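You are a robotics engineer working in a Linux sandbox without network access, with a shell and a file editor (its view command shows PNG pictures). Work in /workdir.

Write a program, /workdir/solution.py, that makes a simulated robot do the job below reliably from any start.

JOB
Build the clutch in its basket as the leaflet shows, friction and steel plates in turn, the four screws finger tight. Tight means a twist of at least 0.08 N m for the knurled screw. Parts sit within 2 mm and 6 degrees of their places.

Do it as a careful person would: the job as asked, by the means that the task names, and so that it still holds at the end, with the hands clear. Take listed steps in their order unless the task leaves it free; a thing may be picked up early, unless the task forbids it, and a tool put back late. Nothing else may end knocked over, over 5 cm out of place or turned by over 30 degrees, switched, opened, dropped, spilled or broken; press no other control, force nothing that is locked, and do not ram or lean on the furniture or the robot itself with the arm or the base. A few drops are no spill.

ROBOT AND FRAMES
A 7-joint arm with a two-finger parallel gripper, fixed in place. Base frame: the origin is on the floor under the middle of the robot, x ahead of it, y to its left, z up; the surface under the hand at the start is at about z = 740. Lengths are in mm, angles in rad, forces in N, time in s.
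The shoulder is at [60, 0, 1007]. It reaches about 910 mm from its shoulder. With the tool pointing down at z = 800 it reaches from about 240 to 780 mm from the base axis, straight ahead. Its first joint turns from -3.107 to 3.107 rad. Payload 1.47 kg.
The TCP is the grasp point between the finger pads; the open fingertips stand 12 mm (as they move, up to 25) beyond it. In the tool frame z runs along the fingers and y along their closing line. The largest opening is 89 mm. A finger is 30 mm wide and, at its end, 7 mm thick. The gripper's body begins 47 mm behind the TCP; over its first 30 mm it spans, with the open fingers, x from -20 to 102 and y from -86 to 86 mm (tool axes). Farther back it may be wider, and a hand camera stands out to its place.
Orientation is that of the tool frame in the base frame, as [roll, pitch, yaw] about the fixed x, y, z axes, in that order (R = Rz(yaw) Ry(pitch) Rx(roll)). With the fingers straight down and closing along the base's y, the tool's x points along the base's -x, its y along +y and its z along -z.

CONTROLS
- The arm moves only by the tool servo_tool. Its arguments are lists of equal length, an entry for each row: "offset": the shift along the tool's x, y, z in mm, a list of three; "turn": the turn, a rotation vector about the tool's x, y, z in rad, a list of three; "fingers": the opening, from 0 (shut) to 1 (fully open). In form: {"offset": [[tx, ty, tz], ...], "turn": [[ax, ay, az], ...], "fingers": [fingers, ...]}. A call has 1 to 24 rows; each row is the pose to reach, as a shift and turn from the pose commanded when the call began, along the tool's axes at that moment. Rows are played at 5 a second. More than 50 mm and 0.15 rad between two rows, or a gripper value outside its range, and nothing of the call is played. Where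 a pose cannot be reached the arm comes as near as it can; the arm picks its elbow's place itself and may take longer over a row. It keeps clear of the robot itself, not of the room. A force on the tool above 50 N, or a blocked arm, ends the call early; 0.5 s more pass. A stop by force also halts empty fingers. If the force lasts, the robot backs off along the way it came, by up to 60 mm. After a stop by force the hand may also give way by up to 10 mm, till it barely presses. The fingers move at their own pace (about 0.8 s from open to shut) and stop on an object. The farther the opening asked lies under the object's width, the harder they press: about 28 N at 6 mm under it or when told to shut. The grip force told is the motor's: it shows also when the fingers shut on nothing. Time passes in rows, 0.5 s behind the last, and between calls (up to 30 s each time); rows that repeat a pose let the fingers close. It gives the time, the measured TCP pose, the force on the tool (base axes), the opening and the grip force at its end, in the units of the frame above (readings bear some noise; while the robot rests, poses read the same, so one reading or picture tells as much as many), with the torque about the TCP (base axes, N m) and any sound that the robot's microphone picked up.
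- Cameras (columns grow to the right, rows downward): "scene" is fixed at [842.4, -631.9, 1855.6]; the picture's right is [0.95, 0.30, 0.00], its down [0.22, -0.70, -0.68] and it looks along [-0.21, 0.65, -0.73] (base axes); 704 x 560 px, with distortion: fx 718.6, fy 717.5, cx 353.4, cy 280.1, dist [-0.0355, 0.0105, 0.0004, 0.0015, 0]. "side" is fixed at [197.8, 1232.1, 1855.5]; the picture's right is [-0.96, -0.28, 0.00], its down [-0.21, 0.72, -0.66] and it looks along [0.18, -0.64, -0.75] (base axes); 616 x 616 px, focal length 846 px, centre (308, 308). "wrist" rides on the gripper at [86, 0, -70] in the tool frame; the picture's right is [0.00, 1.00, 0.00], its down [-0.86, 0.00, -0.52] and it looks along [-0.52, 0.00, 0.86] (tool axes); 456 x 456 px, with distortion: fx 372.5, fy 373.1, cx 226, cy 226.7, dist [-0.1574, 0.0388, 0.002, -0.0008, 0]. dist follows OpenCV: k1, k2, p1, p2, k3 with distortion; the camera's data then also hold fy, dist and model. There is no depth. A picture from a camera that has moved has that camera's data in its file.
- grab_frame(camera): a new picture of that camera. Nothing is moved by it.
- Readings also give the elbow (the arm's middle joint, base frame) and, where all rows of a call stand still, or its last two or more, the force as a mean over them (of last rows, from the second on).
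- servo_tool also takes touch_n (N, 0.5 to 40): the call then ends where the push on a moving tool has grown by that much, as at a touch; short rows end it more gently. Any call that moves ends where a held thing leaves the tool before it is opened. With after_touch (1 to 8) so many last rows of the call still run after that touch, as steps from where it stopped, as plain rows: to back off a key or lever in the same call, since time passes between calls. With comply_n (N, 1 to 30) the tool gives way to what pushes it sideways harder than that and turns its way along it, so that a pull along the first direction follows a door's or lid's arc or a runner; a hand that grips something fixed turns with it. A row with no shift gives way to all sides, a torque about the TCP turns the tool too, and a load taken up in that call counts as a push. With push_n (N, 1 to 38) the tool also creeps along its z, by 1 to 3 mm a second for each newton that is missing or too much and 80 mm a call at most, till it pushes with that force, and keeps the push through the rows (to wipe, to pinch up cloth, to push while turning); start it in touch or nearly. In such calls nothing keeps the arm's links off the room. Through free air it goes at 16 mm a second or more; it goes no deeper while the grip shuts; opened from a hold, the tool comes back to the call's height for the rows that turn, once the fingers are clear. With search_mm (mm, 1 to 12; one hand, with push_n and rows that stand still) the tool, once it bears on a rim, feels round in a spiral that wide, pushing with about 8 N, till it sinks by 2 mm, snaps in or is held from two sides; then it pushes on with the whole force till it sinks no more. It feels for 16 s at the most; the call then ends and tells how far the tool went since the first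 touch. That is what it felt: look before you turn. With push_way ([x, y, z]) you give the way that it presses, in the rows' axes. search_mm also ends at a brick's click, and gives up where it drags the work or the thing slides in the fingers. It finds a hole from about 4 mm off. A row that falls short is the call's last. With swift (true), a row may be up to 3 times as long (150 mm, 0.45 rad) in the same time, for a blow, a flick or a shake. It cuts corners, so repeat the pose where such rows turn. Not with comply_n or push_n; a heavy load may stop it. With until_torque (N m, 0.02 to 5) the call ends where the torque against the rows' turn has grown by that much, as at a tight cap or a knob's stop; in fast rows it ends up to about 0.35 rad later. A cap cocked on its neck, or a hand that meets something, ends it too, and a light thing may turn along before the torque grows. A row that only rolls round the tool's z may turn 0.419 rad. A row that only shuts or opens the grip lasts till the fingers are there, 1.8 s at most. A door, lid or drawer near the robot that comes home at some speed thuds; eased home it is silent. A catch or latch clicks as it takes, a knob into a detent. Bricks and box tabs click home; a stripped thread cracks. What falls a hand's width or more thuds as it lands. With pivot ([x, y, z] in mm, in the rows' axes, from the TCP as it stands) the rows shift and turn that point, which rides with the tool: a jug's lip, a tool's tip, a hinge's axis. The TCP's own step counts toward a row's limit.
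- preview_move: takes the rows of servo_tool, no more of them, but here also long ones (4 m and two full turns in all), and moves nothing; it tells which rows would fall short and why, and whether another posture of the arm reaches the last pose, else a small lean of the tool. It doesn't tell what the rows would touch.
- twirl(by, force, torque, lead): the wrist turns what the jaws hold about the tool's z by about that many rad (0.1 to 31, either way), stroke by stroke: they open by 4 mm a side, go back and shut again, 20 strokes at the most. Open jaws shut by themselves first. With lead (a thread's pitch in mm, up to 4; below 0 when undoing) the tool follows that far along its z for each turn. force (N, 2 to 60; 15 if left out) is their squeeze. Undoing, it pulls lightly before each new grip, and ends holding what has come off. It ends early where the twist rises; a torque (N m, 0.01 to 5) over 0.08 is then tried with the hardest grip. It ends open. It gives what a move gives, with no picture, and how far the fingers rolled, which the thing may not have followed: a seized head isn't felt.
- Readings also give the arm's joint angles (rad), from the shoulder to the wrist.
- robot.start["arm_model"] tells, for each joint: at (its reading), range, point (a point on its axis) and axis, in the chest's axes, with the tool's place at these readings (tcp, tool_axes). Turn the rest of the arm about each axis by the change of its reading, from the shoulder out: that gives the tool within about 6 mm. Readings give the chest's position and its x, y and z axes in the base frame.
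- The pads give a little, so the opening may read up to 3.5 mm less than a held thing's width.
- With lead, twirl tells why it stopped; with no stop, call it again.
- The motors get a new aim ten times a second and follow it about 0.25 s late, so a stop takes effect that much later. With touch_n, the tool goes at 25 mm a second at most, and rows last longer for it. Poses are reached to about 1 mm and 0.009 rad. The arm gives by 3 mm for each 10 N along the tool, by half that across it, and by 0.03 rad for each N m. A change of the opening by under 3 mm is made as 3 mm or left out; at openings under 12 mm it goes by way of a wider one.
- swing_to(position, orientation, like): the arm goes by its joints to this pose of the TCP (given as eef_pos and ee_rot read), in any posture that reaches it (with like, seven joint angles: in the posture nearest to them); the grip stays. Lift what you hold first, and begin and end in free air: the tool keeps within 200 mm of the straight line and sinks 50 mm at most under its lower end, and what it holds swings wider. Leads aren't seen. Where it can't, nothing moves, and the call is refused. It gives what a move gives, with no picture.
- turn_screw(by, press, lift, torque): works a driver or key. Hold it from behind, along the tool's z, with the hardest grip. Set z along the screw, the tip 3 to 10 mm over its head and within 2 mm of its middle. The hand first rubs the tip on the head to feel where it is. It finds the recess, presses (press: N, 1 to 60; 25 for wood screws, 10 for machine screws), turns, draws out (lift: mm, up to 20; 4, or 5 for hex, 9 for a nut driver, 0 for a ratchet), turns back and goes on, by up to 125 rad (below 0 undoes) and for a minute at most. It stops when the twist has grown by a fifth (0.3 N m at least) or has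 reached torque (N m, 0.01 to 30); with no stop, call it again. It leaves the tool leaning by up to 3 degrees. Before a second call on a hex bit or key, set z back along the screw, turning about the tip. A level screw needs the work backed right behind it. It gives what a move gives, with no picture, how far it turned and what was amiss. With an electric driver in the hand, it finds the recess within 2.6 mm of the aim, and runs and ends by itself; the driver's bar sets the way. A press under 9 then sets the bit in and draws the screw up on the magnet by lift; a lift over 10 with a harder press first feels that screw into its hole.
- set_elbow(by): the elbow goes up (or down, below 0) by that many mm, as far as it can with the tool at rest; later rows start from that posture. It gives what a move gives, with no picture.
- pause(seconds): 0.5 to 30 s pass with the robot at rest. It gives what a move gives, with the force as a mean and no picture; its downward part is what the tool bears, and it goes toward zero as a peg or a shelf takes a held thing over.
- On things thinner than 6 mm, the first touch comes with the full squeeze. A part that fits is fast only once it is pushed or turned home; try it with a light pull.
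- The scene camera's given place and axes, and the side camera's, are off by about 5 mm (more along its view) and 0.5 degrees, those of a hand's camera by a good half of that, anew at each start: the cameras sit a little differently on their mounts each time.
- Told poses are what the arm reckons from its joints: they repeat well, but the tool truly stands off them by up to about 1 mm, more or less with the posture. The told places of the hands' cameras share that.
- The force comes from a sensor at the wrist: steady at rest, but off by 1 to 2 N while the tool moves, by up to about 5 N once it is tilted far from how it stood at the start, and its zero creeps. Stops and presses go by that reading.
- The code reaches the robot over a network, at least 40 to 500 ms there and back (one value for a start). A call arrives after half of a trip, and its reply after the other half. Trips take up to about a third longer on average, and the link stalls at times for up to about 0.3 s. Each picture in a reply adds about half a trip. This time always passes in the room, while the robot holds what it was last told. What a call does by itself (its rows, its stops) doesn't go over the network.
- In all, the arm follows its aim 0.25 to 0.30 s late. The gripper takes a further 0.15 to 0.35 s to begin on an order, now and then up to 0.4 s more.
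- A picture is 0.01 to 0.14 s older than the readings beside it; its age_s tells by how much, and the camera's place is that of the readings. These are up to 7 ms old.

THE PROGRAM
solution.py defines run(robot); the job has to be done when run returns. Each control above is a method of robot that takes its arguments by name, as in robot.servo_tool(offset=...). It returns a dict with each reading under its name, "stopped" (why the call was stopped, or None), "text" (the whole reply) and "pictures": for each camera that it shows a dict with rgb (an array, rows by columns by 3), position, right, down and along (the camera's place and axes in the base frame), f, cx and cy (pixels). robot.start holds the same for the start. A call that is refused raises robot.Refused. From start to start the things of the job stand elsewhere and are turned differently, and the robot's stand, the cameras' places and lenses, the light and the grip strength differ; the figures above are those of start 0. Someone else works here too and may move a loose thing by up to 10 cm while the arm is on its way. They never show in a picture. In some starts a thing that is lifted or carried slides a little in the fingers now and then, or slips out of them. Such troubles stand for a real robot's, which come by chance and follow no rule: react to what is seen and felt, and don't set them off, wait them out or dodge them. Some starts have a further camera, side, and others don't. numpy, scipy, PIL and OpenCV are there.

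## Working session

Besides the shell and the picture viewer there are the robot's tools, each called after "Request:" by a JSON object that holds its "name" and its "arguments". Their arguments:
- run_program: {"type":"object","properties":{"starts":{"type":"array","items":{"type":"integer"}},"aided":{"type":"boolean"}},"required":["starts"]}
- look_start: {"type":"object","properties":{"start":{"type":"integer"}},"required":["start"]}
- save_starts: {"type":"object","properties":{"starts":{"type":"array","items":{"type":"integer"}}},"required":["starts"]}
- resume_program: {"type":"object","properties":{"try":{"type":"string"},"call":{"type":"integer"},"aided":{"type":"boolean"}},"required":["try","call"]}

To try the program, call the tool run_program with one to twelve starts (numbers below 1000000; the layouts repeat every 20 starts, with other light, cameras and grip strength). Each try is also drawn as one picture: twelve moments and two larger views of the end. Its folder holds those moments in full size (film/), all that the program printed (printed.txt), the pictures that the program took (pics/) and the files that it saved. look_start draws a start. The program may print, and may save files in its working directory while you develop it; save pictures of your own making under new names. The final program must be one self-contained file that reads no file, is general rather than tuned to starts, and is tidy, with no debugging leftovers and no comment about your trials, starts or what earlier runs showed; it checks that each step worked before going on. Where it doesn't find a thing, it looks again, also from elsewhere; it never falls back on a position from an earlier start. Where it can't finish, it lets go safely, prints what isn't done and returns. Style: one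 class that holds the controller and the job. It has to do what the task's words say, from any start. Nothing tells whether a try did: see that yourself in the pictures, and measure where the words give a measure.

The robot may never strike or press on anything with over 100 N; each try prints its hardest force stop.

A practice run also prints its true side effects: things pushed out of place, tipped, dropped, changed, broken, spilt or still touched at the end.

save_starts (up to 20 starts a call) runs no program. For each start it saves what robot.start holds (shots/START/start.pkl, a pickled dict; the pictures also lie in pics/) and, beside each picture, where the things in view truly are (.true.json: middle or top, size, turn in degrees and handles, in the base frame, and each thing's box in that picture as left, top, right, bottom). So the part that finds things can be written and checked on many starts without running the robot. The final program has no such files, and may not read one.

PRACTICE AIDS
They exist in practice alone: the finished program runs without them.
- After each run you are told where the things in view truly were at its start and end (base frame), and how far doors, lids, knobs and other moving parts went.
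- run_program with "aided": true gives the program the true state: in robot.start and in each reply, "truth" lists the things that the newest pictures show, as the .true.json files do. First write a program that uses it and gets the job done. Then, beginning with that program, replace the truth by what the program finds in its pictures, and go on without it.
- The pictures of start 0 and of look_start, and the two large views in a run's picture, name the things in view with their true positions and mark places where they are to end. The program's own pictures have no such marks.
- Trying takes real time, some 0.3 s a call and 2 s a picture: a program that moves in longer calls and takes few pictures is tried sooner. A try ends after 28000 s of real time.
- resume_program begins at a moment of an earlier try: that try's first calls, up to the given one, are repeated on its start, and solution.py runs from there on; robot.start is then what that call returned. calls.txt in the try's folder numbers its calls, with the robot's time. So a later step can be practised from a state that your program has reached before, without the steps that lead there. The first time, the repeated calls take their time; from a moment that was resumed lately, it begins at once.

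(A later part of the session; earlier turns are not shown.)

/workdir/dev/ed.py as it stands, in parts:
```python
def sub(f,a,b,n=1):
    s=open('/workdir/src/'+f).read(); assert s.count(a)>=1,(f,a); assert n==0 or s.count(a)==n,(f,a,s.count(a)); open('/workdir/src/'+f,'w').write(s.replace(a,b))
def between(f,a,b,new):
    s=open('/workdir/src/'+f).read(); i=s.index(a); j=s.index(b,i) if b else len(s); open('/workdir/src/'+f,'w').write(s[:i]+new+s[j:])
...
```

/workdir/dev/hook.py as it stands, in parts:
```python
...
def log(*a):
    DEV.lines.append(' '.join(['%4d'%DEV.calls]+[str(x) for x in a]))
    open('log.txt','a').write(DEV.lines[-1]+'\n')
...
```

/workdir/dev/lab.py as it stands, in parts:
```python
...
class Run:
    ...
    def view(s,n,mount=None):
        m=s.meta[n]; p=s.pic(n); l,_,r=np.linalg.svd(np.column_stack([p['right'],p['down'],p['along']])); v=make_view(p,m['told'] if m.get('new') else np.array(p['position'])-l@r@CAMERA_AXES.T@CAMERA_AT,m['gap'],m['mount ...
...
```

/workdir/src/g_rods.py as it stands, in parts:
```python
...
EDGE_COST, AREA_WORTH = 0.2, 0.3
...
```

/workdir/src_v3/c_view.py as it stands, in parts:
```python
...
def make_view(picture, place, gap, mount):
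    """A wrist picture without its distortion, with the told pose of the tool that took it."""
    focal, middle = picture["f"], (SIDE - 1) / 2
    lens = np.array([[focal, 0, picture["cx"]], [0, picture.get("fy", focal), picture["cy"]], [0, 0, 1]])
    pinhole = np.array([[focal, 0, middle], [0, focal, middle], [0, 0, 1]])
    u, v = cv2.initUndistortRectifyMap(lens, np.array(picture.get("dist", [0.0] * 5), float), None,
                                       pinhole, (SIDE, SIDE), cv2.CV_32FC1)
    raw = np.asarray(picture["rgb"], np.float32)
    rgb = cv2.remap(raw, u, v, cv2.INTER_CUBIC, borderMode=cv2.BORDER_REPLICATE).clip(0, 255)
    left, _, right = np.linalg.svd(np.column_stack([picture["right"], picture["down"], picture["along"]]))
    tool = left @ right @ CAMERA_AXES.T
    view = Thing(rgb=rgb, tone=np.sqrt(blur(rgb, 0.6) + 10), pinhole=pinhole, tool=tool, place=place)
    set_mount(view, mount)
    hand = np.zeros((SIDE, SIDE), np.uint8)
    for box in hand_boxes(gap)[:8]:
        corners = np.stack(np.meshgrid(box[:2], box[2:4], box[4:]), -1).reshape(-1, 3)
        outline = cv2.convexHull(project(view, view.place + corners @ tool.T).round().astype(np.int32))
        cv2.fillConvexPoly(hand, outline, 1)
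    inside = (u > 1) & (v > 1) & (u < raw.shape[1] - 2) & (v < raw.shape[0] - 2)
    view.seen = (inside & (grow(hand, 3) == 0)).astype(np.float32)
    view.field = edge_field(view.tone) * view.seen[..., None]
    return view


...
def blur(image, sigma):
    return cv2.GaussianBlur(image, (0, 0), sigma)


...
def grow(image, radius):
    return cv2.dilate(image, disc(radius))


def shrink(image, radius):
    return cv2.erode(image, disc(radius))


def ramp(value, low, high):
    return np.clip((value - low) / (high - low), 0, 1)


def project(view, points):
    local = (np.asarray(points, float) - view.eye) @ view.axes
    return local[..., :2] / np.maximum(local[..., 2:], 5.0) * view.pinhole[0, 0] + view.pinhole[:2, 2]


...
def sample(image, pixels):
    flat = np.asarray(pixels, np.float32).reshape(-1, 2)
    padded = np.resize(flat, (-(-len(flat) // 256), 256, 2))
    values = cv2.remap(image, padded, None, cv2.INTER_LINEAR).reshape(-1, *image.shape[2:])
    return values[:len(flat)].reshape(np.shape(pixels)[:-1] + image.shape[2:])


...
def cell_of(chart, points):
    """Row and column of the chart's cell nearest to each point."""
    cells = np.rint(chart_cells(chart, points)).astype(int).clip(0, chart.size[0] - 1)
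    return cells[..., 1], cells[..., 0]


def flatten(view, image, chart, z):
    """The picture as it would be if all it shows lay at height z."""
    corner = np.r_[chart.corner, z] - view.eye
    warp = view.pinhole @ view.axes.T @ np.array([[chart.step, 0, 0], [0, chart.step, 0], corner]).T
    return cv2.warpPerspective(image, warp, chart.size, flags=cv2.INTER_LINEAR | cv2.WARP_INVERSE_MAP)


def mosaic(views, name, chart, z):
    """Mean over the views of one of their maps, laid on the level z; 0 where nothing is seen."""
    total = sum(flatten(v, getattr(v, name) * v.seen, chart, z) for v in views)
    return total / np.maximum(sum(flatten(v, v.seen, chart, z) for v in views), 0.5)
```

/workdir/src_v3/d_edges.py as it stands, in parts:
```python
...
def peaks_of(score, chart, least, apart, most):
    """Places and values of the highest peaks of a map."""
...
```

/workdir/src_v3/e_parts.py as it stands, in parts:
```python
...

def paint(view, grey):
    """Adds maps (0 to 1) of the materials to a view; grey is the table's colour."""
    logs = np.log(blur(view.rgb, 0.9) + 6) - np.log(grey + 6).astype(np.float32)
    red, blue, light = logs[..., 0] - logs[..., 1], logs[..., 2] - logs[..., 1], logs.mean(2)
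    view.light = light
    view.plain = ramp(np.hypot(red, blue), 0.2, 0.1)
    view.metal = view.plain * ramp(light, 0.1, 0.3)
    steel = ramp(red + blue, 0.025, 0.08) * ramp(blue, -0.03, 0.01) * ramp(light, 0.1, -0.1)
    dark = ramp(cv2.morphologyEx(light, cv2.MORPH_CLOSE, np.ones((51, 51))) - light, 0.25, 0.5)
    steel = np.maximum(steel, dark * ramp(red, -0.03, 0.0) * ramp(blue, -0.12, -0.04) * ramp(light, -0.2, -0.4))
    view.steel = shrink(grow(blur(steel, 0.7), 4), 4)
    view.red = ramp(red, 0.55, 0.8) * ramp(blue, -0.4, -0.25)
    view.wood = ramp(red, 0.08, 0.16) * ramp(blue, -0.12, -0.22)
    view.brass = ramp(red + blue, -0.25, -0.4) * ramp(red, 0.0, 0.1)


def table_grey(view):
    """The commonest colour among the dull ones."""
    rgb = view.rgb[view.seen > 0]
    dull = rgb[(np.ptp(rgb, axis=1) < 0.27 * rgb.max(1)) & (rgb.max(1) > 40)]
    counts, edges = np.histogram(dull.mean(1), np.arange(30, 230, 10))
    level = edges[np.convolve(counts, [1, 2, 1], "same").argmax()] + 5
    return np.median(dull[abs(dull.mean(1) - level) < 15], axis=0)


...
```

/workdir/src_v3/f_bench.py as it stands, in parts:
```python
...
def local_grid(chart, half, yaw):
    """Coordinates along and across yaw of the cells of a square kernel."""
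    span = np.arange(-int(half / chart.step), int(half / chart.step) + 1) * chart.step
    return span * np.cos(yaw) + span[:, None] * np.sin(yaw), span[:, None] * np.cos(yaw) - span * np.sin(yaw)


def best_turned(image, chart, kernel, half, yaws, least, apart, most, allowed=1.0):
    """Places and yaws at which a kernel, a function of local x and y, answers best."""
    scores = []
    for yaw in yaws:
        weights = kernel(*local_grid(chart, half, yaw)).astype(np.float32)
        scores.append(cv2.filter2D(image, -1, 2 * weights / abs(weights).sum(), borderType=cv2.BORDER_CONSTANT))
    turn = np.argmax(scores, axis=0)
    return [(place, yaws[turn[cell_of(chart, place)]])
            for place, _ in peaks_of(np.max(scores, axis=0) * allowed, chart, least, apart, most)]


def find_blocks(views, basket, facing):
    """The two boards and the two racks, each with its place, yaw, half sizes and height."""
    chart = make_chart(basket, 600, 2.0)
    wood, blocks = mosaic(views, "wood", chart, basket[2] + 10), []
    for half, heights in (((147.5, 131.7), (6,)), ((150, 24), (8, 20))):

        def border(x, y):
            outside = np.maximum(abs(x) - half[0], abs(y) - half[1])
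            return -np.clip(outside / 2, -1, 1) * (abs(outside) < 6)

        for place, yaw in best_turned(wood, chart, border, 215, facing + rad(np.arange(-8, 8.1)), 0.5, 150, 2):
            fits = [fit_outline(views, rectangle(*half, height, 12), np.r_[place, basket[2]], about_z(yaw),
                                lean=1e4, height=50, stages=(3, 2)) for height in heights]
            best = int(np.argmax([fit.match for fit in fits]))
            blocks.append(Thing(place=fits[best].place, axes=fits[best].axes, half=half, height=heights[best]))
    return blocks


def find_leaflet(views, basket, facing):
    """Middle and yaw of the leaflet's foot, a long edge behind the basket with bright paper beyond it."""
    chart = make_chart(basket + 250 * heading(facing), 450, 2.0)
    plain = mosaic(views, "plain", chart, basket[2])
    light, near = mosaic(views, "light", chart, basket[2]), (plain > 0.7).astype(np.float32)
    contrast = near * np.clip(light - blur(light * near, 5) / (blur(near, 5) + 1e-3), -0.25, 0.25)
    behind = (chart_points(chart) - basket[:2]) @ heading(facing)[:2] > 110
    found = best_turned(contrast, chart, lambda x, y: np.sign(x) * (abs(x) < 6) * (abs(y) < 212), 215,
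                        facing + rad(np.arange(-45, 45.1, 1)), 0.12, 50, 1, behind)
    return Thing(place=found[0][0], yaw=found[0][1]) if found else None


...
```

```bash
cd /workdir && sed -n 400,770p src/i_job.py
```

```text
            log('look inside', [(p.place, p.match) for p in self.loose if p.name == name])  #D
            return
        known = sum((part_solids(part) for part in self.built if part.name in ROD), [])
        inside = np.linalg.norm(chart_points(chart) - self.basket.place[:2], axis=2) < 66
        views = [blank_out(view, known) for view in views]
        for lump in spot_rods(views, chart, self.table + 62, ROD[name].colour, inside)[:3]:
            log('look inside', lump.place, lump.match)  #D
            if self.missing(name) > 0:
                self.measure(Thing(name=name, place=lump.place))

    def locate(self, name):
        """The next part of a kind, measured from close by."""
        for _ in range(7):
            rough = min((part for part in self.loose if part.name == name), default=None,
                        key=lambda part: (getattr(part, "failures", 0), -part.match))
            if rough is None:
                self.survey()
            elif part := self.measure(rough):
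                return part
            else:
                self.look_about(rough.place)
            if self.missing(name) > 0 and (rough is None or np.linalg.norm(rough.place - self.basket.place) < 170):
                self.look_inside(name)
        raise RuntimeError(f"no {name} was found")

    # ------------------------------------------------------------ handling

    def seat_for(self, name):
        """Where the next part of a kind belongs."""
        height, slack = SEATS[name][:2]
        hub = next((part for part in self.built if part.name == "hub"), self.basket)
        guide = self.basket if name == "friction plate" else hub
        axes, place = about_z(np.arctan2(guide.axes[1, 0], guide.axes[0, 0])), guide.place
        if name in PLATES:
            stack = sum(FLAT[part.name].height for part in self.built if part.name in PLATES)
            height, slack = height + stack, slack - stack
        elif name in ("pin", "bearing"):
            place = self.basket.place
        elif name in ("spring", "screw"):
            posts = [place + 27 * axes @ heading(rad(45 + 90 * k)) for k in range(4)]
            place = max((post for post in posts if not any(
                part.name == name and np.linalg.norm((part.place - post)[:2]) < 10 for part in self.built)), key=reach)
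        seat = Thing(name=name, place=np.r_[place[:2], self.table + height], axes=axes, slack=slack, cost=0, final=True)
        seat.poses = like_poses(seat)
        return seat

    def rests_for(self, part):
        """Poses on a free patch of the table in which a rod can be laid down for a new grip."""
        chart = self.terrain.chart
        offsets = (chart_points(chart) - self.basket.place[:2]) @ about_z(self.facing)[:2, :2]
        free = (self.terrain.heights[0] < self.table + 1) & self.on_bench(chart) & (offsets[..., 0] < 0)
        room = np.minimum(cv2.distanceTransform(free.astype(np.uint8), cv2.DIST_L2, 5), 60)
        spot = peaks_of(room - 0.1 * np.linalg.norm(offsets - [-150, 0], axis=2), chart, -1e3, 50, 1)[0][0]
        rests = []
        on_end = {"spring": [(90, 1.5)], "screw": [(-90, 3.5)]}.get(part.name, [])
        for rise, cost in [(0, 1.5), (-10, 1.7), (-20, 2)] + on_end:
            axis = np.cos(rad(rise)) * heading(0) + np.sin(rad(rise)) * UP
            poses = like_poses(Thing(name=part.name, axes=rod_axes(axis)))
            if abs(rise) < 90:
                poses = np.vstack([about_z(bearing(spot) + rad(side * yaw)) @ poses
                                   for yaw in (75, 100, 125, 150) for side in (1, -1)])
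            rests.append(Thing(place=np.r_[spot, self.table + underside(ROD[part.name], axis)], poses=poses,
                               slack=1.0, cost=cost, final=False))
        return rests

    def in_hand(self, view):
        return Thing(name=self.held.name, place=view.place + view.tool @ self.held.place, axes=view.tool @ self.held.axes)

    def plan(self, part, seat=None, leeway=0.0):
        """The best move of a part to its seat, or else to a rest; the fingertips may touch leeway mm early."""
        self.map_out(without=part)
        scene = Thing(arm=self.arm, terrain=self.terrain, shunned=self.shunned, unreached=set(), leeway=leeway)
        grips = self.grips[part.name]
        plan = seat and plan_move(scene, part, grips, [seat])
        if plan or part.name not in ROD:
            return plan
        rests = self.rests_for(part)
        plans = (plan_move(scene, *way, rests) for way in [(part, grips), *awkward_ways(part, grips)])
        return next(filter(None, plans), None)

    def pick(self, part, plan):
        """Takes a part, after a last look at it from above the grip."""
        grip, place, axes = plan.grip, plan.pick.place, plan.pick.axes
        others = self.terrain
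        self.map_out()
        if not self.travel(self.above(place, axes, 50), axes):
            return False
        self.grip(grip.free)
        view = self.look()
        if part.name in FLAT or hidden_share(others, part.place, view.eye) < 0.3:
            seen = refit_level(view, part)
            log('   last look', seen.place - part.place, round(float(seen.match), 2))  #D
            if seen.match < 0.3 or np.linalg.norm(seen.place - part.place) > 3:
                return False
            place = place + seen.place - part.place
        place, axes = self.told(view, place, axes)
        short = self.lower(place, axes, 12)
        there = short < plan.pick.lift + (2.8 if grip.inside else 1.5)
        if there:
            self.grip(grip.hold)
        log('   picked', round(short, 1), self.gap, round(grip.width, 1), self.reply['wrist_force'], self.reply['grasp_force'], (self.reply['stopped'] or '')[:60])  #D
        if not there or not grip.inside and not -3.5 < self.gap - grip.width < 1.5:
            self.grip(grip.free)
            self.rise(30)
            return False
        self.held = Thing(name=part.name, place=-grip.axes.T @ grip.place - short * axes[2], axes=grip.axes.T,
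                          grip=grip, stops=[], source=Thing(place=self.place, axes=self.axes))
        self.strike(part)
        self.map_out()
        points = np.vstack(part_solids(part)) - self.basket.place
        under_gear = 70.5 - np.hypot(*points[points[:, 2] < 32, :2].T).min(initial=99)
        if under_gear > 0:
            self.move(self.place + 2 * UP + under_gear * unit((part.place - self.basket.place) * [1, 1, 0]), step=3)
        self.move(self.place + 8 * UP, step=4)
        self.rise(17)
        return True

    def check_hold(self, view):
        """Measures how the part sits in the fingers; tells whether it is still there."""
        held = self.held
        found = refit_held(view, self.in_hand(view), [-UP, -view.tool @ held.source.axes[2]])
        log('   hold', view.tool.T @ (found.place - view.place) - held.place, np.degrees(turn_between(np.eye(3), view.tool.T @ found.axes @ held.axes.T)).round(1), round(float(found.match), 2), self.gap); log_part(self, '   held', found)  #D
        if found.match > 0.35:
            held.place, held.axes = view.tool.T @ (found.place - view.place), view.tool.T @ found.axes
        return found.match > 0.42 if held.grip.inside else self.gap > held.grip.width - 3.5

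    def recover(self):
        """Looks for a part that has left the fingers, first where the arm noticed it."""
        held = self.held
        last = (held.stops or [held.source.place])[0]
        log('   LOST at', last)  #D
        if held.grip.inside:
            self.put_back()
            self.loose.pop()
        self.held = None
        self.grip(held.grip.free)
        self.look_about(last)
        if self.missing(held.name) > 0:
            self.look_inside(held.name)

    def put(self, plan):
        """Carries the held part to its goal and lets it go there; tells whether it got that far."""
        goal, put = plan.goal, plan.put
        arrived = self.travel(self.above(put.place + put.lift * UP, put.axes, 12), put.axes)
        for attempt in range(3):
            view = self.look()
            if not self.check_hold(view):
                self.recover()
                return False
            if not arrived:
                self.put_back()
                return False
            if goal.final:
                self.register(view)
            axes = put.pose @ self.held.axes.T
            depth = put.lift + 0.3 if put.lift or not (self.held.name == "screw" or not goal.final) else -1.0
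            place, axes = self.told(view, goal.place + depth * UP - axes @ self.held.place, axes)
            hover = self.place[2]
            short = self.lower(place, axes, 10)
            log('   put', round(short, 1), self.place - place, self.reply['wrist_force'], (self.reply['stopped'] or '')[:60])  #D
            if short > 2.5 and goal.final and not plan.grip.inside:
                self.play(np.zeros((2, 3)), np.zeros((2, 3)), push_n=8, search_mm=3, push_way=(-self.axes[2]).tolist())
                short = self.place[2] - place[2]
                log('   searched', round(short, 1), self.place - place, self.reply['stopped'])  #D
            if short < 2.5 or attempt == 2 and (plan.grip.inside or not goal.final):
                self.let_go()
                return True
            self.move(np.r_[self.place[:2], hover], step=10)
        self.put_back()
        return False

    def put_back(self):
        """Sets the held part down where it was taken, or else on what lies under it."""
        source = self.held.source
        if self.travel(self.above(source.place, source.axes, 20), source.axes):
            self.lower(source.place, source.axes, 10)
        else:
            self.creep(np.r_[self.place[:2], self.table], self.axes, 6)
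        self.let_go()

    def let_go(self):
        part, grip = self.in_hand(Thing(place=self.place, tool=self.axes)), self.held.grip
        self.held, part.match = None, 0.5
        self.grip(grip.release)
        self.loose.append(part)
        self.map_out()
        self.move(self.place + 8 * UP, step=4)
        self.rise(10)

    def carry(self, part, plan):
        """Carries out a plan; a pose that fails is shunned from then on."""
        log_plan(plan)  #D
        if not self.pick(part, plan):
            self.shunned.append(plan.pick)
        elif not self.put(plan):
            self.shunned.append(plan.put)
        else:
            return True
        return False

    def make_room(self, part):
        """Moves away the nearest rod that keeps the fingers from a part."""
        distance = lambda other: np.linalg.norm((other.place - part.place)[:2])
        for rough in sorted((other for other in self.loose if other.name in ROD and other is not part), key=distance):
            if distance(rough) > 70:
                return
            other = self.measure(rough)
            plan = other and self.plan(other)
            if plan and self.carry(other, plan):
                return

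    def inspect(self, seat):
        """The part at a seat, if close pictures show it there."""
        name, (edges, colour) = seat.name, SEATS[seat.name][2:]
        views = self.study_basket(seat.place, 2)
        fit = fit_outline(views, FLAT[name].outline if name in FLAT else CROWNS[name], seat.place, seat.axes, height=0.1)
        offset, shown = fit.place - seat.place, colour_share(views, FLAT[name], fit.place) if name in FLAT else 1
        good = fit.match > edges and shown > colour and np.linalg.norm(offset[:2]) < 1.8 and -2.5 < offset[2] < 1.4
        log('   inspect' if good else '   NOT SEATED', offset, round(float(fit.match), 2), round(float(shown), 2)); log_part(self, '   seat', Thing(name=name, **vars(fit)))  #D
        return Thing(name=name, place=np.r_[fit.place[:2], seat.place[2]], axes=fit.axes) if good else None

    def settle(self, seat):
        """Nudges a plate that hangs on the hub or the basket's wall, so that its teeth drop in."""
        for side in (0.8, -0.8):
            axes = tool_axes(bearing(seat.place) + side, 0)
            place = np.r_[seat.place[:2], self.table + 73.5 + tip_length(86)]
            if self.travel(place + 45 * UP, axes):
                self.grip(86)
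                place, axes = self.told(self.register(self.look()), place, axes)
                if self.lower(place, axes, 12) > 0.5:
                    rolls = np.array([1, 2, 1, 0, -1, -2, -1, 0])[:, None] * [0, 0, 0.05]
                    self.play(np.zeros((8, 3)) + [0, 0, 0.7], rolls, touch_n=10)
                self.rise(40)

    def install(self, name):
        """Builds in the next part of a kind, by way of the table where one grip cannot do it."""
        doubts, self.shunned = 0, []
        for attempt in range(20):
            checkpoint(self, name)  #D
            part, seat = self.locate(name), self.seat_for(name)
            part.failures += 1
            if doubts > 1 or np.linalg.norm((part.place - seat.place) * ([0.3, 0.3, 0] if name in PLATES else 1)) > 3:
                doubts, leeway = 0, np.clip(0.6 * (attempt - 1), 0, 2.4)
                plan = self.plan(part, seat, leeway)
                if not plan:
                    log('   NO PLAN')  #D
                    if part.failures > 1:
                        self.make_room(part)
                    continue
                if not self.carry(part, plan):
                    continue
                part = self.loose[-1]
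                part.failures = -1
                if not plan.goal.final:
                    self.shunned.append(plan.put)
                    continue
            built = self.inspect(seat)
            if not built and name in PLATES:
                self.settle(seat)
                built = self.inspect(seat)
            if built:
                self.strike(part)
                self.built.append(built)
                self.map_out()
                return built
            doubts += 1
        raise RuntimeError(f"the {name} could not be built in")

    # ------------------------------------------------------------ the screws

    def reach_screw(self, screw, yaw, tips):
        """Brings the open fingers down around a screw's head, their tips that high; gives the stop reached."""
        axes = tool_axes(yaw, 0)
        place = np.r_[screw.place[:2], self.table + tips + tip_length(16)]
        if not self.travel(self.above(place, axes, 30), axes):
            return None
        self.grip(24)
        place, axes = self.told(self.register(self.look()), place, axes)
        short = self.lower(place, axes, 10)
        log('   at screw', round(short, 1))  #D
        return Thing(place=place, axes=axes, joints=self.joints) if short < 1.5 else None

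    def roll(self, angle, opening, **options):
        """Sets the fingers, then rolls the hand about its axis and follows the thread."""
        count = int(abs(angle) / 0.41) + 1
        angles = np.r_[0, 0, np.arange(1, count + 1) / count][:, None] * [0, 0, angle]
        self.opening = opening
        return self.play(angles * PITCH / (2 * np.pi), angles, **options)

    def stroke(self, start, angle):
        """Turns the screw between the fingers and takes the open hand back; tells whether it ran freely."""
        free = self.roll(angle, 11, until_torque=0.08)
        self.roll(start.joints[6] - self.joints[6], 24)
        self.move(start.place, start.axes)
        return free

    def run_down(self, screw):
        """Spins a screw most of the way in, in long strokes that pass over the pin."""
        if start := self.reach_screw(screw, bearing(screw.place) + 2.75, 97.5):
            for k in range(5):
                if not self.stroke(start, 5.5):
                    break
            log('   ran down', k, self.place)  #D
        self.rise(20)

    def tighten(self, screw):
        """Turns a screw on in short strokes beside the pin; tells whether the twist was reached."""
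        outward = screw.place - self.basket.place
        yaw = bearing(screw.place) + wrap(np.arctan2(outward[1], outward[0]) - bearing(screw.place), np.pi)
        reached = False
        if start := self.reach_screw(screw, yaw + 0.6, 92.5):
            for k in range(40):
                if not self.stroke(start, 1.2):
                    self.note(self.robot.twirl(by=1.0, force=30, torque=TIGHT, lead=PITCH))
                    reached = "rose to the torque" in (self.reply["stopped"] or "")
                    log('   twirl', k, reached, self.reply['text'][self.reply['text'].find('fingers rolled'):][:34].replace('\n', ' '), self.place - start.place)  #D
                    self.grip(24)
                    if reached:
                        break
                    self.move(start.place, start.axes)
        self.rise(20)
        return reached

    def fasten(self, screw):
        """Turns a screw in until it is both home and tight."""
        home = Thing(name="screw", place=np.r_[screw.place[:2], self.table + SCREW_HOME], axes=screw.axes)
        checkpoint(self, 'fasten')  #D
        self.run_down(screw)
        for _ in range(4):
            if self.tighten(screw) and self.inspect(home):
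                screw.place, self.tight = home.place, self.tight + 1
                return self.map_out()
        raise RuntimeError("a screw could not be made tight")

    # ------------------------------------------------------------ the whole

    def build(self):
        if not self.basket:  #D
         self.find_basket()  #D1
         self.feel_height()  #D1
         self.survey()  #D1
         if self.missing(*SEATS):  #D1
             self.survey()  #D1
        if self.built and self.built[-1].name == 'screw' and self.built[-1].place[2] > self.table + 92: self.fasten(self.built[-1])  #D
        for name in ORDER[len(self.built):]:
            part = self.install(name)
            if name == "screw":
                self.fasten(part)

    def run(self):
        try:
            self.build()
            print("The clutch is built and its four screws are tight.")
        except (RuntimeError, self.robot.Refused) as trouble:
            print(f"Not finished: {trouble}. Not built in: {', '.join(ORDER[len(self.built):]) or 'nothing'}. "
                  f"Screws not tight: {4 - self.tight}.")
            if self.held:
                self.put_back()
        if self.terrain:
            self.rise(80)


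def run(robot):
    ClutchBuilder(robot).run()
```

```bash
cd /workdir && cat dev/sim.py dev/hook.py dev/mk.py; ls dev; ls /workdir; free -m; nproc
```

```text
exec(open('/workdir/dev/lab.py').read())
def log(*a): print(*a)
def log_plan(p):
    if p is None: return log('   NO PLAN')
    f=lambda q:'yaw %d tilt %d lift %.1f m %.2f'%(np.degrees(wrap(yaw_and_tilt(q.axes)[0]-bearing(q.place))),round(np.degrees(yaw_and_tilt(q.axes)[1])),q.lift,q.merit)
    log('   plan','final' if p.goal.final else 'REST','grip %.2f w%.1f'%(p.grip.merit,p.grip.width),(-p.grip.axes.T@p.grip.place).round(1),'| pick',f(p.pick),'| put',f(p.put))
def log_part(*a): pass
GR={}
def builder(S):
    b=ClutchBuilder.__new__(ClutchBuilder); vars(b).update(vars(S)); b.gap=88.8; b.shunned=[]
    if not GR: GR.update({name: flat_grips(name) if name in FLAT else rod_grips(name) for name in SEATS})
    b.grips=GR; b.map_out(); return b

import pickle as _pk, time as _time, base64 as _b64, zlib as _zl, os as _os, traceback as _tb
np.set_printoptions(precision=2,suppress=True,linewidth=250,legacy='1.25' if int(np.__version__[0])>1 else False)
DEV=Thing(calls=0,truth=[],views={},t0=_time.time(),clock=0,lines=[],points={})
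class Proxy:
    def __init__(s,r): s.r=r; s.start=r.start; s.Refused=r.Refused
    def __getattr__(s,n):
        def f(**k):
            try: o=getattr(s.r,n)(**k)
            except s.r.Refused as e: DEV.why=str(e)[:300]; raise
            DEV.calls+=1
            if VERBOSE and n!='grab_frame': log('      >',n[:5],len(k.get('offset',[])),np.round(k['offset'][-1],1) if 'offset' in k else '',o['eef_pos'],o['wrist_force'],o['finger_gap'],(o['stopped'] or '')[:50])
            DEV.clock=o.get('clock',DEV.clock)
            if n=='grab_frame': DEV.truth=o.get('truth') or []
            elif o.get('stopped') and not any(w in o['stopped'] for w in('changed by as much','rose to the torque','torque against')): log('!',n,o['stopped'][:160])
            for l in o.get('text','').split('\n'):
                if l.startswith(('sound','heard')): log('!',l[:100])
            return o
        return f
def log(*a):
    DEV.lines.append(' '.join(['%4d'%DEV.calls]+[str(x) for x in a]))
    open('log.txt','a').write(DEV.lines[-1]+'\n')
def keep_view(b,v):
    import inspect
    DEV.views[DEV.calls]=dict(new=1,gap=b.gap,mount=b.mount,grey=b.grey,held=b.held,who=[f.function for f in inspect.stack(0)[2:6]],truth=DEV.truth,told=b.place,built=len(b.built))
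TN={'washer':'thrust washer','hub':'clutch hub','pin':'push pin','bearing':'thrust bearing','spring':'clutch spring','screw':'knurled screw'}
def log_part(b,tag,p):
    c=p.place+(p.axes[:,2]*FLAT[p.name].height/2 if p.name in FLAT else 0); T=[t for t in DEV.truth if t['name']==TN.get(p.name,p.name) and np.linalg.norm(np.array(t['centre'])-c)<40]
    t=min(T,key=lambda t:np.linalg.norm(np.array(t['centre'])-c)) if T else None
    if t or not tag.startswith(' '): log(tag,p.name,c.round(1),p.axes[:,2].round(2),round(float(p.match),2),('| true-est %s tilt %s'%((np.array(t['centre'])-c).round(1),t['tilt']) if t else ''))
def log_plan(p):
    if p is None: return log('   NO PLAN')
    f=lambda q:'yaw %d tilt %d lift %.1f m %.2f'%(np.degrees(wrap(yaw_and_tilt(q.axes)[0]-bearing(q.place))),round(np.degrees(yaw_and_tilt(q.axes)[1])),q.lift,q.merit)
    log('   plan','final' if p.goal.final else 'REST','grip %.2f w%.1f'%(p.grip.merit,p.grip.width),(-p.grip.axes.T@p.grip.place).round(1),'| pick',f(p.pick),'| put',f(p.put))
KEEP='shunned tight arm opening mount grey table basket facing leaflet held blocks loose built surveys'.split()
def checkpoint(b,name):
    log('==',name,len(b.built),'clock %d real %d'%(DEV.clock,_time.time()-DEV.t0))
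    DEV.points[DEV.calls]=_pk.dumps({k:getattr(b,k) for k in KEEP}); dump()
    if STOP_AT and len(b.built)>=STOP_AT: raise RuntimeError('dev stop')
def dump(): _pk.dump(dict(views=DEV.views,points=DEV.points),open('dev.pkl','wb'))
def dev_touch(b):
    if not TOUCH: return
    axes=tool_axes(bearing(b.basket.place),0); p=b.basket.place+(65+tip_length(3))*UP
    b.travel(p+45*UP,axes); b.grip(3); v=b.register(b.look()); q,a=b.told(v,p,axes); b.align(q+5*UP,a); f0=b.reply['wrist_force'][2]
    for k in np.arange(2,-4,-.7):
        b.move(q+k*UP,a); f=b.reply['wrist_force'][2]-f0; log('touch',round(k,1),(b.place-q).round(1),round(f,1),b.gap)
        if f>5: break
    b.move(q+45*UP); b.grip(88.8)
def run(robot):
    b=ClutchBuilder.__new__(ClutchBuilder); r=Proxy(robot)
    if STATE:
        S=_pk.loads(_zl.decompress(_b64.b64decode(STATE))); af=arm_from
        globals()['arm_from']=lambda s:S['arm']; b.__init__(r); vars(b).update(S); DEV.calls=CALL0; b.map_out(); b.overview=b.look() if b.leaflet is None else None
    else: b.__init__(r)
    try: b.run()
    except Exception: print(_tb.format_exc()[-900:])
    dump(); print('calls',DEV.calls,'clock',DEV.clock,'real',round(_time.time()-DEV.t0),'built',len(b.built),'surveys',b.surveys)
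"""mk.py final | mk.py [touch=1] [stop=N] [from=RUN:CALL]"""
import sys,glob,re,pickle,zlib,base64
src=''.join(open(f).read() for f in sorted(glob.glob('/workdir/src/*.py')))
if 'final' in sys.argv:
    out=[]
    for l in src.split('\n'):
        if l.endswith('#D'): continue
        out.append(l[1:-5] if l.endswith('#D1') else l)
    src='\n'.join(out)
else:
    o=dict(a.split('=') for a in sys.argv[1:]); state,call='',0
    if 'from' in o:
        r,call=o['from'].split(':'); call=int(call); P=pickle.load(open(glob.glob('/workdir/runs/'+r+'*/dev.pkl')[0],'rb'))['points']
        state=base64.b64encode(zlib.compress(P[call])).decode()
    src+=open('/workdir/dev/hook.py').read()+'VERBOSE=%s\nTOUCH=%s\nSTOP_AT=%s\nCALL0=%d\nSTATE=%r\n'%(o.get('v',0),o.get('touch',0),o.get('stop',0),call,state)
compile(src,'s','exec'); open('/workdir/solution.py','w').write(src); print(len(src.split('\n')),'lines')
att.py
base.py
cam.py
ctl.py
e1.py
e2.py
e3.py
e4.py
e5.py
e6.py
e7.py
e8.py
e9.py
ed.py
hook.py
lab.py
m1.py
m2.py
mc.py
mk.py
ms.py
odd.sh
show.py
sim.py
t1.py
t2.py
t3.py
t4.py
dev
pics
runs
shots
solution.py
src
src_v0
src_v1
src_v2
src_v3
start0
v
               total        used        free      shared  buff/cache   available
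Mem:            3984         355        3512          13         352        3628
Swap:              0           0           0
2
```

```bash
cd /workdir && cat dev/lab.py; ls runs | tail -30; ls runs/035_start56 | head; du -sh runs; df -h /workdir | tail -1
```

```text
import glob,pickle,time,sys,os
exec(''.join(open(f).read() for f in sorted(glob.glob('/workdir/src/*.py'))))
np.set_printoptions(precision=2,suppress=True,linewidth=170)
E0=np.array([0.4,1.95,1.21,-0.53,0.06,8.98])
def tile(out,nc,name='o',sc=1):
    out=[np.clip(o if o.ndim==3 else np.dstack([o*255]*3),0,255).astype(np.uint8) for o in out]
    h=max(o.shape[0] for o in out); w=max(o.shape[1] for o in out); out=[np.pad(o,((0,h-o.shape[0]),(0,w-o.shape[1]),(0,0))) for o in out]
    while len(out)%nc: out.append(out[0]*0)
    im=np.vstack([np.hstack(out[i:i+nc]) for i in range(0,len(out),nc)])[...,::-1]
    cv2.imwrite('/workdir/v/%s.png'%name,im if sc==1 else cv2.resize(im,None,fx=sc,fy=sc,interpolation=cv2.INTER_AREA if sc<1 else cv2.INTER_CUBIC))
def pk(f): return pickle.load(open(f,'rb'))
def crop(v,X,mm=60,px=180,im=None,pts=None,cols=None):
    im=v.rgb if im is None else im; u=project(v,X); s=px/(mm*v.pinhole[0,0]/((X-v.eye)@v.axes[:,2]))
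    M=np.array([[s,0,px/2-s*u[0]],[0,s,px/2-s*u[1]]]); o=cv2.warpAffine(im.astype(np.float32),M,(px,px),flags=cv2.INTER_CUBIC)
    o=np.clip(o if o.ndim==3 else np.dstack([o*255]*3),0,255).astype(np.uint8).copy()
    if pts is not None:
        for q in project(v,pts)@M[:,:2].T+M[:,2]: cv2.circle(o,(int(q[0]*8),int(q[1]*8)),5,(0,255,0),-1,cv2.LINE_AA,3)
    return o
def label(o,t): cv2.putText(o,t,(2,11),0,.4,(255,255,255),1,cv2.LINE_AA); return o
def pfit(views,mod,x,ks=(3,2,2,1.5,1.5),quiet=False):
    names=list(x); v=np.array([x[k] for k in names],float); v0=v.copy()
    for k in ks:
        hits=[edge_hits(c,mod(Thing(**dict(zip(names,v)))),k) for c in views]
        res=lambda v:np.r_[edge_misses(views,mod(Thing(**dict(zip(names,v)))),hits),(v-v0)*.03]
        v=least_squares(res,v,loss='cauchy',f_scale=.4,max_nfev=8).x
    x=dict(zip(names,v)); r=res(v)
    if not quiet: print({k:round(float(a),2) for k,a in x.items()},'med',np.median(np.abs(r[r!=0])).round(2))
    return Thing(**x)
def old(f): P=pk('/workdir/runs/'+f+'.pkl'); return make_view(P,P.get('gap',88.8),E0)
def load(s,cache=True):
    f=sorted(glob.glob(f'/workdir/runs/*_start{s}/all.pkl'))[-1]; D=Thing(**pk(f)); mk=lambda k,m:make_view(D.pics[k],D.pics[k]['gap'],m)
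    if cache and os.path.exists(f+'.cal'): D.basket,D.mount,D.q,D.grey=pk(f+'.cal')
    else:
        o=mk('over',np.zeros(6)); D.grey=table_grey(o); paint(o,D.grey)
        D.basket,D.mount,D.q=calibrate([mk(k,np.zeros(6)) for k in D.pics if k.startswith('cal')],spot_basket(o,740)[0]); pickle.dump((D.basket,D.mount,D.q,D.grey),open(f+'.cal','wb'))
    class L(dict):
        def __missing__(s,k): v=mk(k,D.mount); paint(v,D.grey); s[k]=v; return v
    D.v=L(); D.grid=[D.v[k] for k in D.pics if k.startswith('grid')]; D.table=D.basket[2]
    return D

def rodcrop(v,r,mm=56,px=150):
    e,w,_,_=rod_in_view(ROD[r.name],v,r.place[None],r.axis[None]); o=crop(v,r.place,mm,px,im=np.sqrt(v.rgb/255)*270)
    u=project(v,r.place); s=px/(mm*v.pinhole[0,0]/((r.place-v.eye)@v.axes[:,2]))
    for q in (project(v,e[0,w[0]>.05,:3])-u)*s+px/2: cv2.circle(o,(int(q[0]*8),int(q[1]*8)),4,(0,255,0),-1,cv2.LINE_8,3)
    return o
def taxis(t):
    y,k=rad(t['yaw']-90),rad(t['tilt']); return np.sin(k)*heading(y)+np.cos(k)*UP

import json
from PIL import Image
class Run:
    def __init__(s,name):
        s.dir=glob.glob('/workdir/runs/'+name+'*')[0]; D=pk(s.dir+'/dev.pkl'); s.meta=D['views']; s.points=D['points']; s.files=dict(zip(sorted(s.meta,reverse=True),sorted([f[:-5] for f in glob.glob(s.dir+'/pics/*_wrist.json')],key=lambda f:-int(f.split('/')[-1].split('_')[0]))))
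    def pic(s,n):
        f=s.files[n]; return dict(json.load(open(f+'.json')),rgb=np.array(Image.open(f+'.png').convert('RGB')))
    def view(s,n,mount=None):
        m=s.meta[n]; p=s.pic(n); l,_,r=np.linalg.svd(np.column_stack([p['right'],p['down'],p['along']])); v=make_view(p,m['told'] if m.get('new') else np.array(p['position'])-l@r@CAMERA_AXES.T@CAMERA_AT,m['gap'],m['mount'] if mount is None else mount); paint(v,m['grey']); v.n=n; return v
    def state(s,n=None):
        k=max(c for c in s.points if n is None or c<=n); return Thing(**pickle.loads(s.points[k]))
    def by(s,who): return [n for n,m in s.meta.items() if who in m['who']]
027_start20
028_start26
028_start27
028_start28
028_start40
028_start43
028_start44
029_start44
030_start44
031_start23
031_start43
032_start29
032_start30
032_start31
032_start32
032_start33
032_start34
033_start33
034_start33
035_start41
035_start42
035_start45
035_start52
035_start53
035_start54
035_start55
035_start56
035_start57
035_start58
035_start59
calls.txt
dev.pkl
film
film.png
log.txt
pics
printed.txt
solution.py
2.6G	runs
/dev/vda        252G  4.1G   78G   6% /
```

```bash
cd /workdir && cat /tmp/bash_jobs.1000/9faafa0b11e3/stdout | tail -3; ps aux --sort=-%cpu | head -5
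```

```text
plan pin 0.6s          now  244 peak  387 MB
plan spring 0.1s       now  244 peak  387 MB
plan screw 17.1s       now  215 peak  387 MB
USER       PID %CPU %MEM    VSZ   RSS TTY      STAT START   TIME COMMAND
root      7645  0.5  0.0      0     0 ?        I    05:14   0:28 [kdamond.0]
root         1  0.4  0.3  66680 14092 ?        S<Ll Dec27   2:38 /process_api --firecracker-init --addr 0.0.0.0:2024 --max-ws-buffer-size 32768 --block-local-connections --log-vsock-port 5002 --control-vsock-port 5001 --listen-vsock-port 2024 --tcp-readiness-only --auth-required
```

```bash
cd /workdir && kill -- -$(cat /tmp/bash_jobs.1000/9faafa0b11e3/pid); sed -i "s/\['who'\]\[1\]=='look_down'/['who'][0]=='look_down'/; /^ms=R.by/d" dev/mem.py && sed -i "s/('washer','friction plate','pin','spring','screw')/('washer','friction plate','pin','spring')/" dev/mem.py && timeout 300 python3 dev/mem.py 035_start56; grep -n "\.rgb\|\.light\|\.plain\|\.metal\|\.steel\|\.red\b\|\.wood\|\.brass\|\.tone\|getattr(v\|\.seen" src/*.py | cut -c1-170
```

```text
import                 now  102 peak  102 MB
views 5                now  192 peak  192 MB
spot_basket            now  195 peak  214 MB
(array([551.36, 325.85, 740.2 ,   0.78]), array([ 0.12,  2.42, -2.44, -1.96,  1.84,  2.76]), np.float64(0.7986945519454661))
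calibrate              now  211 peak  227 MB
builder                now  180 peak  227 MB
views 10               now  335 peak  335 MB
blocks                 now  334 peak  413 MB
[(array([249.2, 493.7, 740.5]), 6), (array([713.1,  43.7, 740.5]), 6), (array([399.4, 354.9, 740.5]), 8), (array([580.9, 174.3, 740.5]), 20)]
namespace(place=array([480.5 , 654.26]), yaw=np.float64(0.6436975358211643))
leaflet                now  334 peak  542 MB
  flat [('washe', 0.94), ('hub', 0.58), ('frict', 0.71), ('frict', 0.7), ('frict', 0.68), ('frict', 0.64), ('steel', 0.7), ('steel', 0.68), ('steel', 0.65), ('beari', 0.96), ('press', 0.91)] 
  lumps [('s', np.int64(671), np.int64(398), np.int64(756), 1.0), ('s', np.int64(694), np.int64(315), np.int64(748), 1.0), ('s', np.int64(346), np.int64(245), np.int64(764), 0.98), ('s', np.int64(784), np.int64(270), np.int64(756), 0.98), ('s', np.int64(575), np.int64(226), np.int64(748), 0.95), ('s', np.int64(211), np.int64(251), np.int64(782), 0.8), ('s', np.int64(114), np.int64(356), np.int64(748), 0.75), ('s', np.int64(315), np.int64(147), np.int64(772), 0.73), ('s', np.int64(433), np.int64(43), np.int64(782), 0.68), ('b', np.int64(441), np.int64(87), np.int64(748), 0.99), ('b', np.int64(319), np.int64(168), np.int64(756), 0.92), ('b', np.int64(491), np.int64(17), np.int64(756), 0.78), ('b', np.int64(379), np.int64(100), np.int64(748), 0.68), ('b', np.int64(559), np.int64(153), np.int64(764), 0.63), ('b', np.int64(685), np.int64(-208), np.int64(748), 0.59), ('b', np.int64(466), np.int64(11), np.int64(748), 0.58), ('b', np.int64(80), np.int64(400), np.int64(748), 0.57), ('b', np.int64(680), np.int64(-184), np.int64(782), 0.52), ('b', np.int64(11), np.int64(468), np.int64(748), 0.51)]
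search 14.5s           now  385 peak  542 MB
plan washer 0.1s       now  244 peak  542 MB
plan friction plate 0.1s now  244 peak  542 MB
plan pin 0.6s          now  244 peak  542 MB
plan spring 0.1s       now  244 peak  542 MB
src/c_view.py:38:    view.seen = (inside & (grow(hand, 3) == 0)).astype(np.float32)
src/c_view.py:39:    view.field = edge_field(view.tone) * view.seen[..., None]
src/c_view.py:116:    total = sum(flatten(v, getattr(v, name) * v.seen, chart, z) for v in views)
src/c_view.py:117:    return total / np.maximum(sum(flatten(v, v.seen, chart, z) for v in views), 0.5)
src/d_edges.py:71:    seen = sum(sample(v.seen, project(v, outline[..., :3])).sum(-1) for v in views)
src/d_edges.py:86:    profile = sum(sample(view.tone, line + side * normal[:, None, ::-1] * [1, -1]) for side in (-1, 0, 1)) / 3
src/d_edges.py:93:    good = (merit.max(1) > 0.25) & (sample(view.seen, pixels) >= 0.99)
src/d_edges.py:127:        seen = shrink(flatten(view, view.seen, chart, z), 1)
src/d_edges.py:128:        field = field + edge_field(flatten(view, view.tone, chart, z)) * seen[..., None]
src/e_parts.py:34:    logs = np.log(blur(view.rgb, 0.9) + 6) - np.log(grey + 6).astype(np.float32)
src/e_parts.py:36:    view.light = light
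src/e_parts.py:37:    view.plain = ramp(np.hypot(red, blue), 0.2, 0.1)
src/e_parts.py:38:    view.metal = view.plain * ramp(light, 0.1, 0.3)
src/e_parts.py:42:    view.steel = shrink(grow(blur(steel, 0.7), 4), 4)
src/e_parts.py:43:    view.red = ramp(red, 0.55, 0.8) * ramp(blue, -0.4, -0.25)
src/e_parts.py:44:    view.wood = ramp(red, 0.08, 0.16) * ramp(blue, -0.12, -0.22)
src/e_parts.py:45:    view.brass = ramp(red + blue, -0.25, -0.4) * ramp(red, 0.0, 0.1)
src/e_parts.py:50:    rgb = view.rgb[view.seen > 0]
src/f_bench.py:79:    return np.mean([sample(getattr(view, kind.colour), project(view, points)) for view in views])
src/g_rods.py:81:        seen = sample(view.seen, pixels)
src/g_rods.py:82:        lengths = lengths * sample(view.seen, project(view, edges[..., :3]))
src/g_rods.py:84:        score = score + AREA_WORTH * (areas * seen * (sample(getattr(view, kind.colour), pixels) - 0.4)).sum(1)
src/g_rods.py:117:        colour = (getattr(view, kind.colour) - 0.4) * view.seen * AREA_WORTH
src/g_rods.py:234:    return Thing(**{**vars(view), "steel": view.steel * kept, "brass": view.brass * kept})
src/g_rods.py:240:    return Thing(**{**vars(view), "seen": view.seen * kept, "field": view.field * kept[..., None]})
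```

```bash
cd /workdir && cat dev/ed.py && cat > /tmp/e.py <<'EOF'
exec(open('dev/ed.py').read())
sub('c_view.py','''    view = Thing(rgb=rgb, tone=np.sqrt(blur(rgb, 0.6) + 10), pinhole=pinhole, tool=tool, place=place)
''','''    view = Thing(rgb=rgb.round().astype(np.uint8), tone=np.sqrt(blur(rgb, 0.6) + 10), pinhole=pinhole,
                 tool=tool, place=place)
''')
sub('c_view.py','''    total = sum(flatten(v, getattr(v, name) * v.seen, chart, z) for v in views)
''','''    total = sum(flatten(v, v.maps[name] * v.seen, chart, z) for v in views) / 255
''')
between('e_parts.py','def paint(view, grey):','def table_grey(view):','''def paint(view, grey):
    """Adds maps (0 to 255) of the brightness and the materials to a view; grey is the table's colour."""
    logs = np.log(blur(view.rgb.astype(np.float32), 0.9) + 6) - np.log(grey + 6).astype(np.float32)
    red, blue, light = logs[..., 0] - logs[..., 1], logs[..., 2] - logs[..., 1], logs.mean(2)
    plain = ramp(np.hypot(red, blue), 0.2, 0.1)
    steel = ramp(red + blue, 0.025, 0.08) * ramp(blue, -0.03, 0.01) * ramp(light, 0.1, -0.1)
    dark = ramp(cv2.morphologyEx(light, cv2.MORPH_CLOSE, np.ones((51, 51))) - light, 0.25, 0.5)
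    steel = np.maximum(steel, dark * ramp(red, -0.03, 0.0) * ramp(blue, -0.12, -0.04) * ramp(light, -0.2, -0.4))
    maps = {"light": ramp(light, -2, 2), "plain": plain, "metal": plain * ramp(light, 0.1, 0.3),
            "steel": shrink(grow(blur(steel, 0.7), 4), 4),
            "red": ramp(red, 0.55, 0.8) * ramp(blue, -0.4, -0.25),
            "wood": ramp(red, 0.08, 0.16) * ramp(blue, -0.12, -0.22),
            "brass": ramp(red + blue, -0.25, -0.4) * ramp(red, 0.0, 0.1)}
    view.maps = {name: np.rint(255 * share).astype(np.uint8) for name, share in maps.items()}


''')
between('f_bench.py','    scores = []\n    for yaw in yaws:','def find_blocks','''    best, turn = np.full(chart.size, -np.inf, np.float32), np.zeros(chart.size)
    for yaw in yaws:
        weights = kernel(*local_grid(chart, half, yaw)).astype(np.float32)
        score = cv2.filter2D(image, -1, 2 * weights / abs(weights).sum(), borderType=cv2.BORDER_CONSTANT)
        turn[score > best] = yaw
        best = np.maximum(best, score)
    return [(place, turn[cell_of(chart, place)]) for place, _ in peaks_of(best * allowed, chart, least, apart, most)]


''')
sub('f_bench.py','light, near = mosaic(views, "light", chart, basket[2]), (plain','light, near = 4 * mosaic(views, "light", chart, basket[2]), (plain')
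sub('f_bench.py','np.mean([sample(getattr(view, kind.colour), project(view, points)) for view in views])','np.mean([sample(view.maps[kind.colour], project(view, points)) for view in views]) / 255')
sub('g_rods.py','(sample(getattr(view, kind.colour), pixels) - 0.4)','(sample(view.maps[kind.colour], pixels) / 255 - 0.4)')
sub('g_rods.py','colour = (getattr(view, kind.colour) - 0.4) * view.seen * AREA_WORTH','colour = (view.maps[kind.colour] * view.seen / 255 - 0.4 * view.seen) * AREA_WORTH')
sub('g_rods.py','''    return Thing(**{**vars(view), "steel": view.steel * kept, "brass": view.brass * kept})''','''    return Thing(**{**vars(view), "maps": {colour: view.maps[colour] * kept for colour in ("steel", "brass")}})''')
EOF
python3 /tmp/e.py && sed -n '/^def paint/,/^def spot_basket/p' src/e_parts.py && timeout 300 python3 dev/mem.py 035_start56
```

```text
def sub(f,a,b,n=1):
    s=open('/workdir/src/'+f).read(); assert s.count(a)>=1,(f,a); assert n==0 or s.count(a)==n,(f,a,s.count(a)); open('/workdir/src/'+f,'w').write(s.replace(a,b))
def between(f,a,b,new):
    s=open('/workdir/src/'+f).read(); i=s.index(a); j=s.index(b,i) if b else len(s); open('/workdir/src/'+f,'w').write(s[:i]+new+s[j:])
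J='i_job.py'
def paint(view, grey):
    """Adds maps (0 to 255) of the brightness and the materials to a view; grey is the table's colour."""
    logs = np.log(blur(view.rgb.astype(np.float32), 0.9) + 6) - np.log(grey + 6).astype(np.float32)
    red, blue, light = logs[..., 0] - logs[..., 1], logs[..., 2] - logs[..., 1], logs.mean(2)
    plain = ramp(np.hypot(red, blue), 0.2, 0.1)
    steel = ramp(red + blue, 0.025, 0.08) * ramp(blue, -0.03, 0.01) * ramp(light, 0.1, -0.1)
    dark = ramp(cv2.morphologyEx(light, cv2.MORPH_CLOSE, np.ones((51, 51))) - light, 0.25, 0.5)
    steel = np.maximum(steel, dark * ramp(red, -0.03, 0.0) * ramp(blue, -0.12, -0.04) * ramp(light, -0.2, -0.4))
    maps = {"light": ramp(light, -2, 2), "plain": plain, "metal": plain * ramp(light, 0.1, 0.3),
            "steel": shrink(grow(blur(steel, 0.7), 4), 4),
            "red": ramp(red, 0.55, 0.8) * ramp(blue, -0.4, -0.25),
            "wood": ramp(red, 0.08, 0.16) * ramp(blue, -0.12, -0.22),
            "brass": ramp(red + blue, -0.25, -0.4) * ramp(red, 0.0, 0.1)}
    view.maps = {name: np.rint(255 * share).astype(np.uint8) for name, share in maps.items()}


def table_grey(view):
    """The commonest colour among the dull ones."""
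    rgb = view.rgb[view.seen > 0]
    dull = rgb[(np.ptp(rgb, axis=1) < 0.27 * rgb.max(1)) & (rgb.max(1) > 40)]
    counts, edges = np.histogram(dull.mean(1), np.arange(30, 230, 10))
    level = edges[np.convolve(counts, [1, 2, 1], "same").argmax()] + 5
    return np.median(dull[abs(dull.mean(1) - level) < 15], axis=0)


def spot_basket(view, table):
import                 now  102 peak  102 MB
views 5                now  162 peak  165 MB
spot_basket            now  167 peak  184 MB
(array([551.36, 325.85, 740.2 ,   0.78]), array([ 0.12,  2.42, -2.44, -1.96,  1.84,  2.76]), np.float64(0.7986945519454661))
calibrate              now  178 peak  196 MB
builder                now  170 peak  196 MB
views 10               now  260 peak  260 MB
blocks                 now  267 peak  267 MB
[(array([249.2, 493.7, 740.5]), 6), (array([713.1,  43.7, 740.5]), 6), (array([399.4, 354.9, 740.5]), 8), (array([580.9, 174.3, 740.5]), 20)]
namespace(place=array([480.5 , 654.26]), yaw=np.float64(0.6436975358211643))
leaflet                now  267 peak  267 MB
  flat [('washe', 0.94), ('hub', 0.58), ('frict', 0.71), ('frict', 0.7), ('frict', 0.68), ('frict', 0.64), ('steel', 0.7), ('steel', 0.68), ('steel', 0.65), ('beari', 0.96), ('press', 0.91)] 
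  lumps [('s', np.int64(671), np.int64(398), np.int64(756), 1.0), ('s', np.int64(694), np.int64(315), np.int64(748), 1.0), ('s', np.int64(784), np.int64(270), np.int64(756), 0.98), ('s', np.int64(346), np.int64(245), np.int64(764), 0.98), ('s', np.int64(575), np.int64(226), np.int64(748), 0.95), ('s', np.int64(211), np.int64(251), np.int64(782), 0.78), ('s', np.int64(114), np.int64(356), np.int64(748), 0.75), ('s', np.int64(315), np.int64(147), np.int64(772), 0.72), ('s', np.int64(433), np.int64(43), np.int64(782), 0.68), ('b', np.int64(441), np.int64(87), np.int64(748), 0.99), ('b', np.int64(319), np.int64(168), np.int64(756), 0.92), ('b', np.int64(491), np.int64(17), np.int64(756), 0.77), ('b', np.int64(379), np.int64(100), np.int64(748), 0.68), ('b', np.int64(559), np.int64(153), np.int64(764), 0.63), ('b', np.int64(685), np.int64(-208), np.int64(748), 0.59), ('b', np.int64(466), np.int64(11), np.int64(748), 0.58), ('b', np.int64(80), np.int64(400), np.int64(748), 0.57), ('b', np.int64(680), np.int64(-184), np.int64(782), 0.52), ('b', np.int64(11), np.int64(468), np.int64(748), 0.51)]
search 9.7s            now  294 peak  344 MB
plan washer 0.0s       now  263 peak  344 MB
plan friction plate 0.0s now  263 peak  344 MB
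plan pin 0.3s          now  263 peak  344 MB
plan spring 0.1s       now  263 peak  344 MB
```

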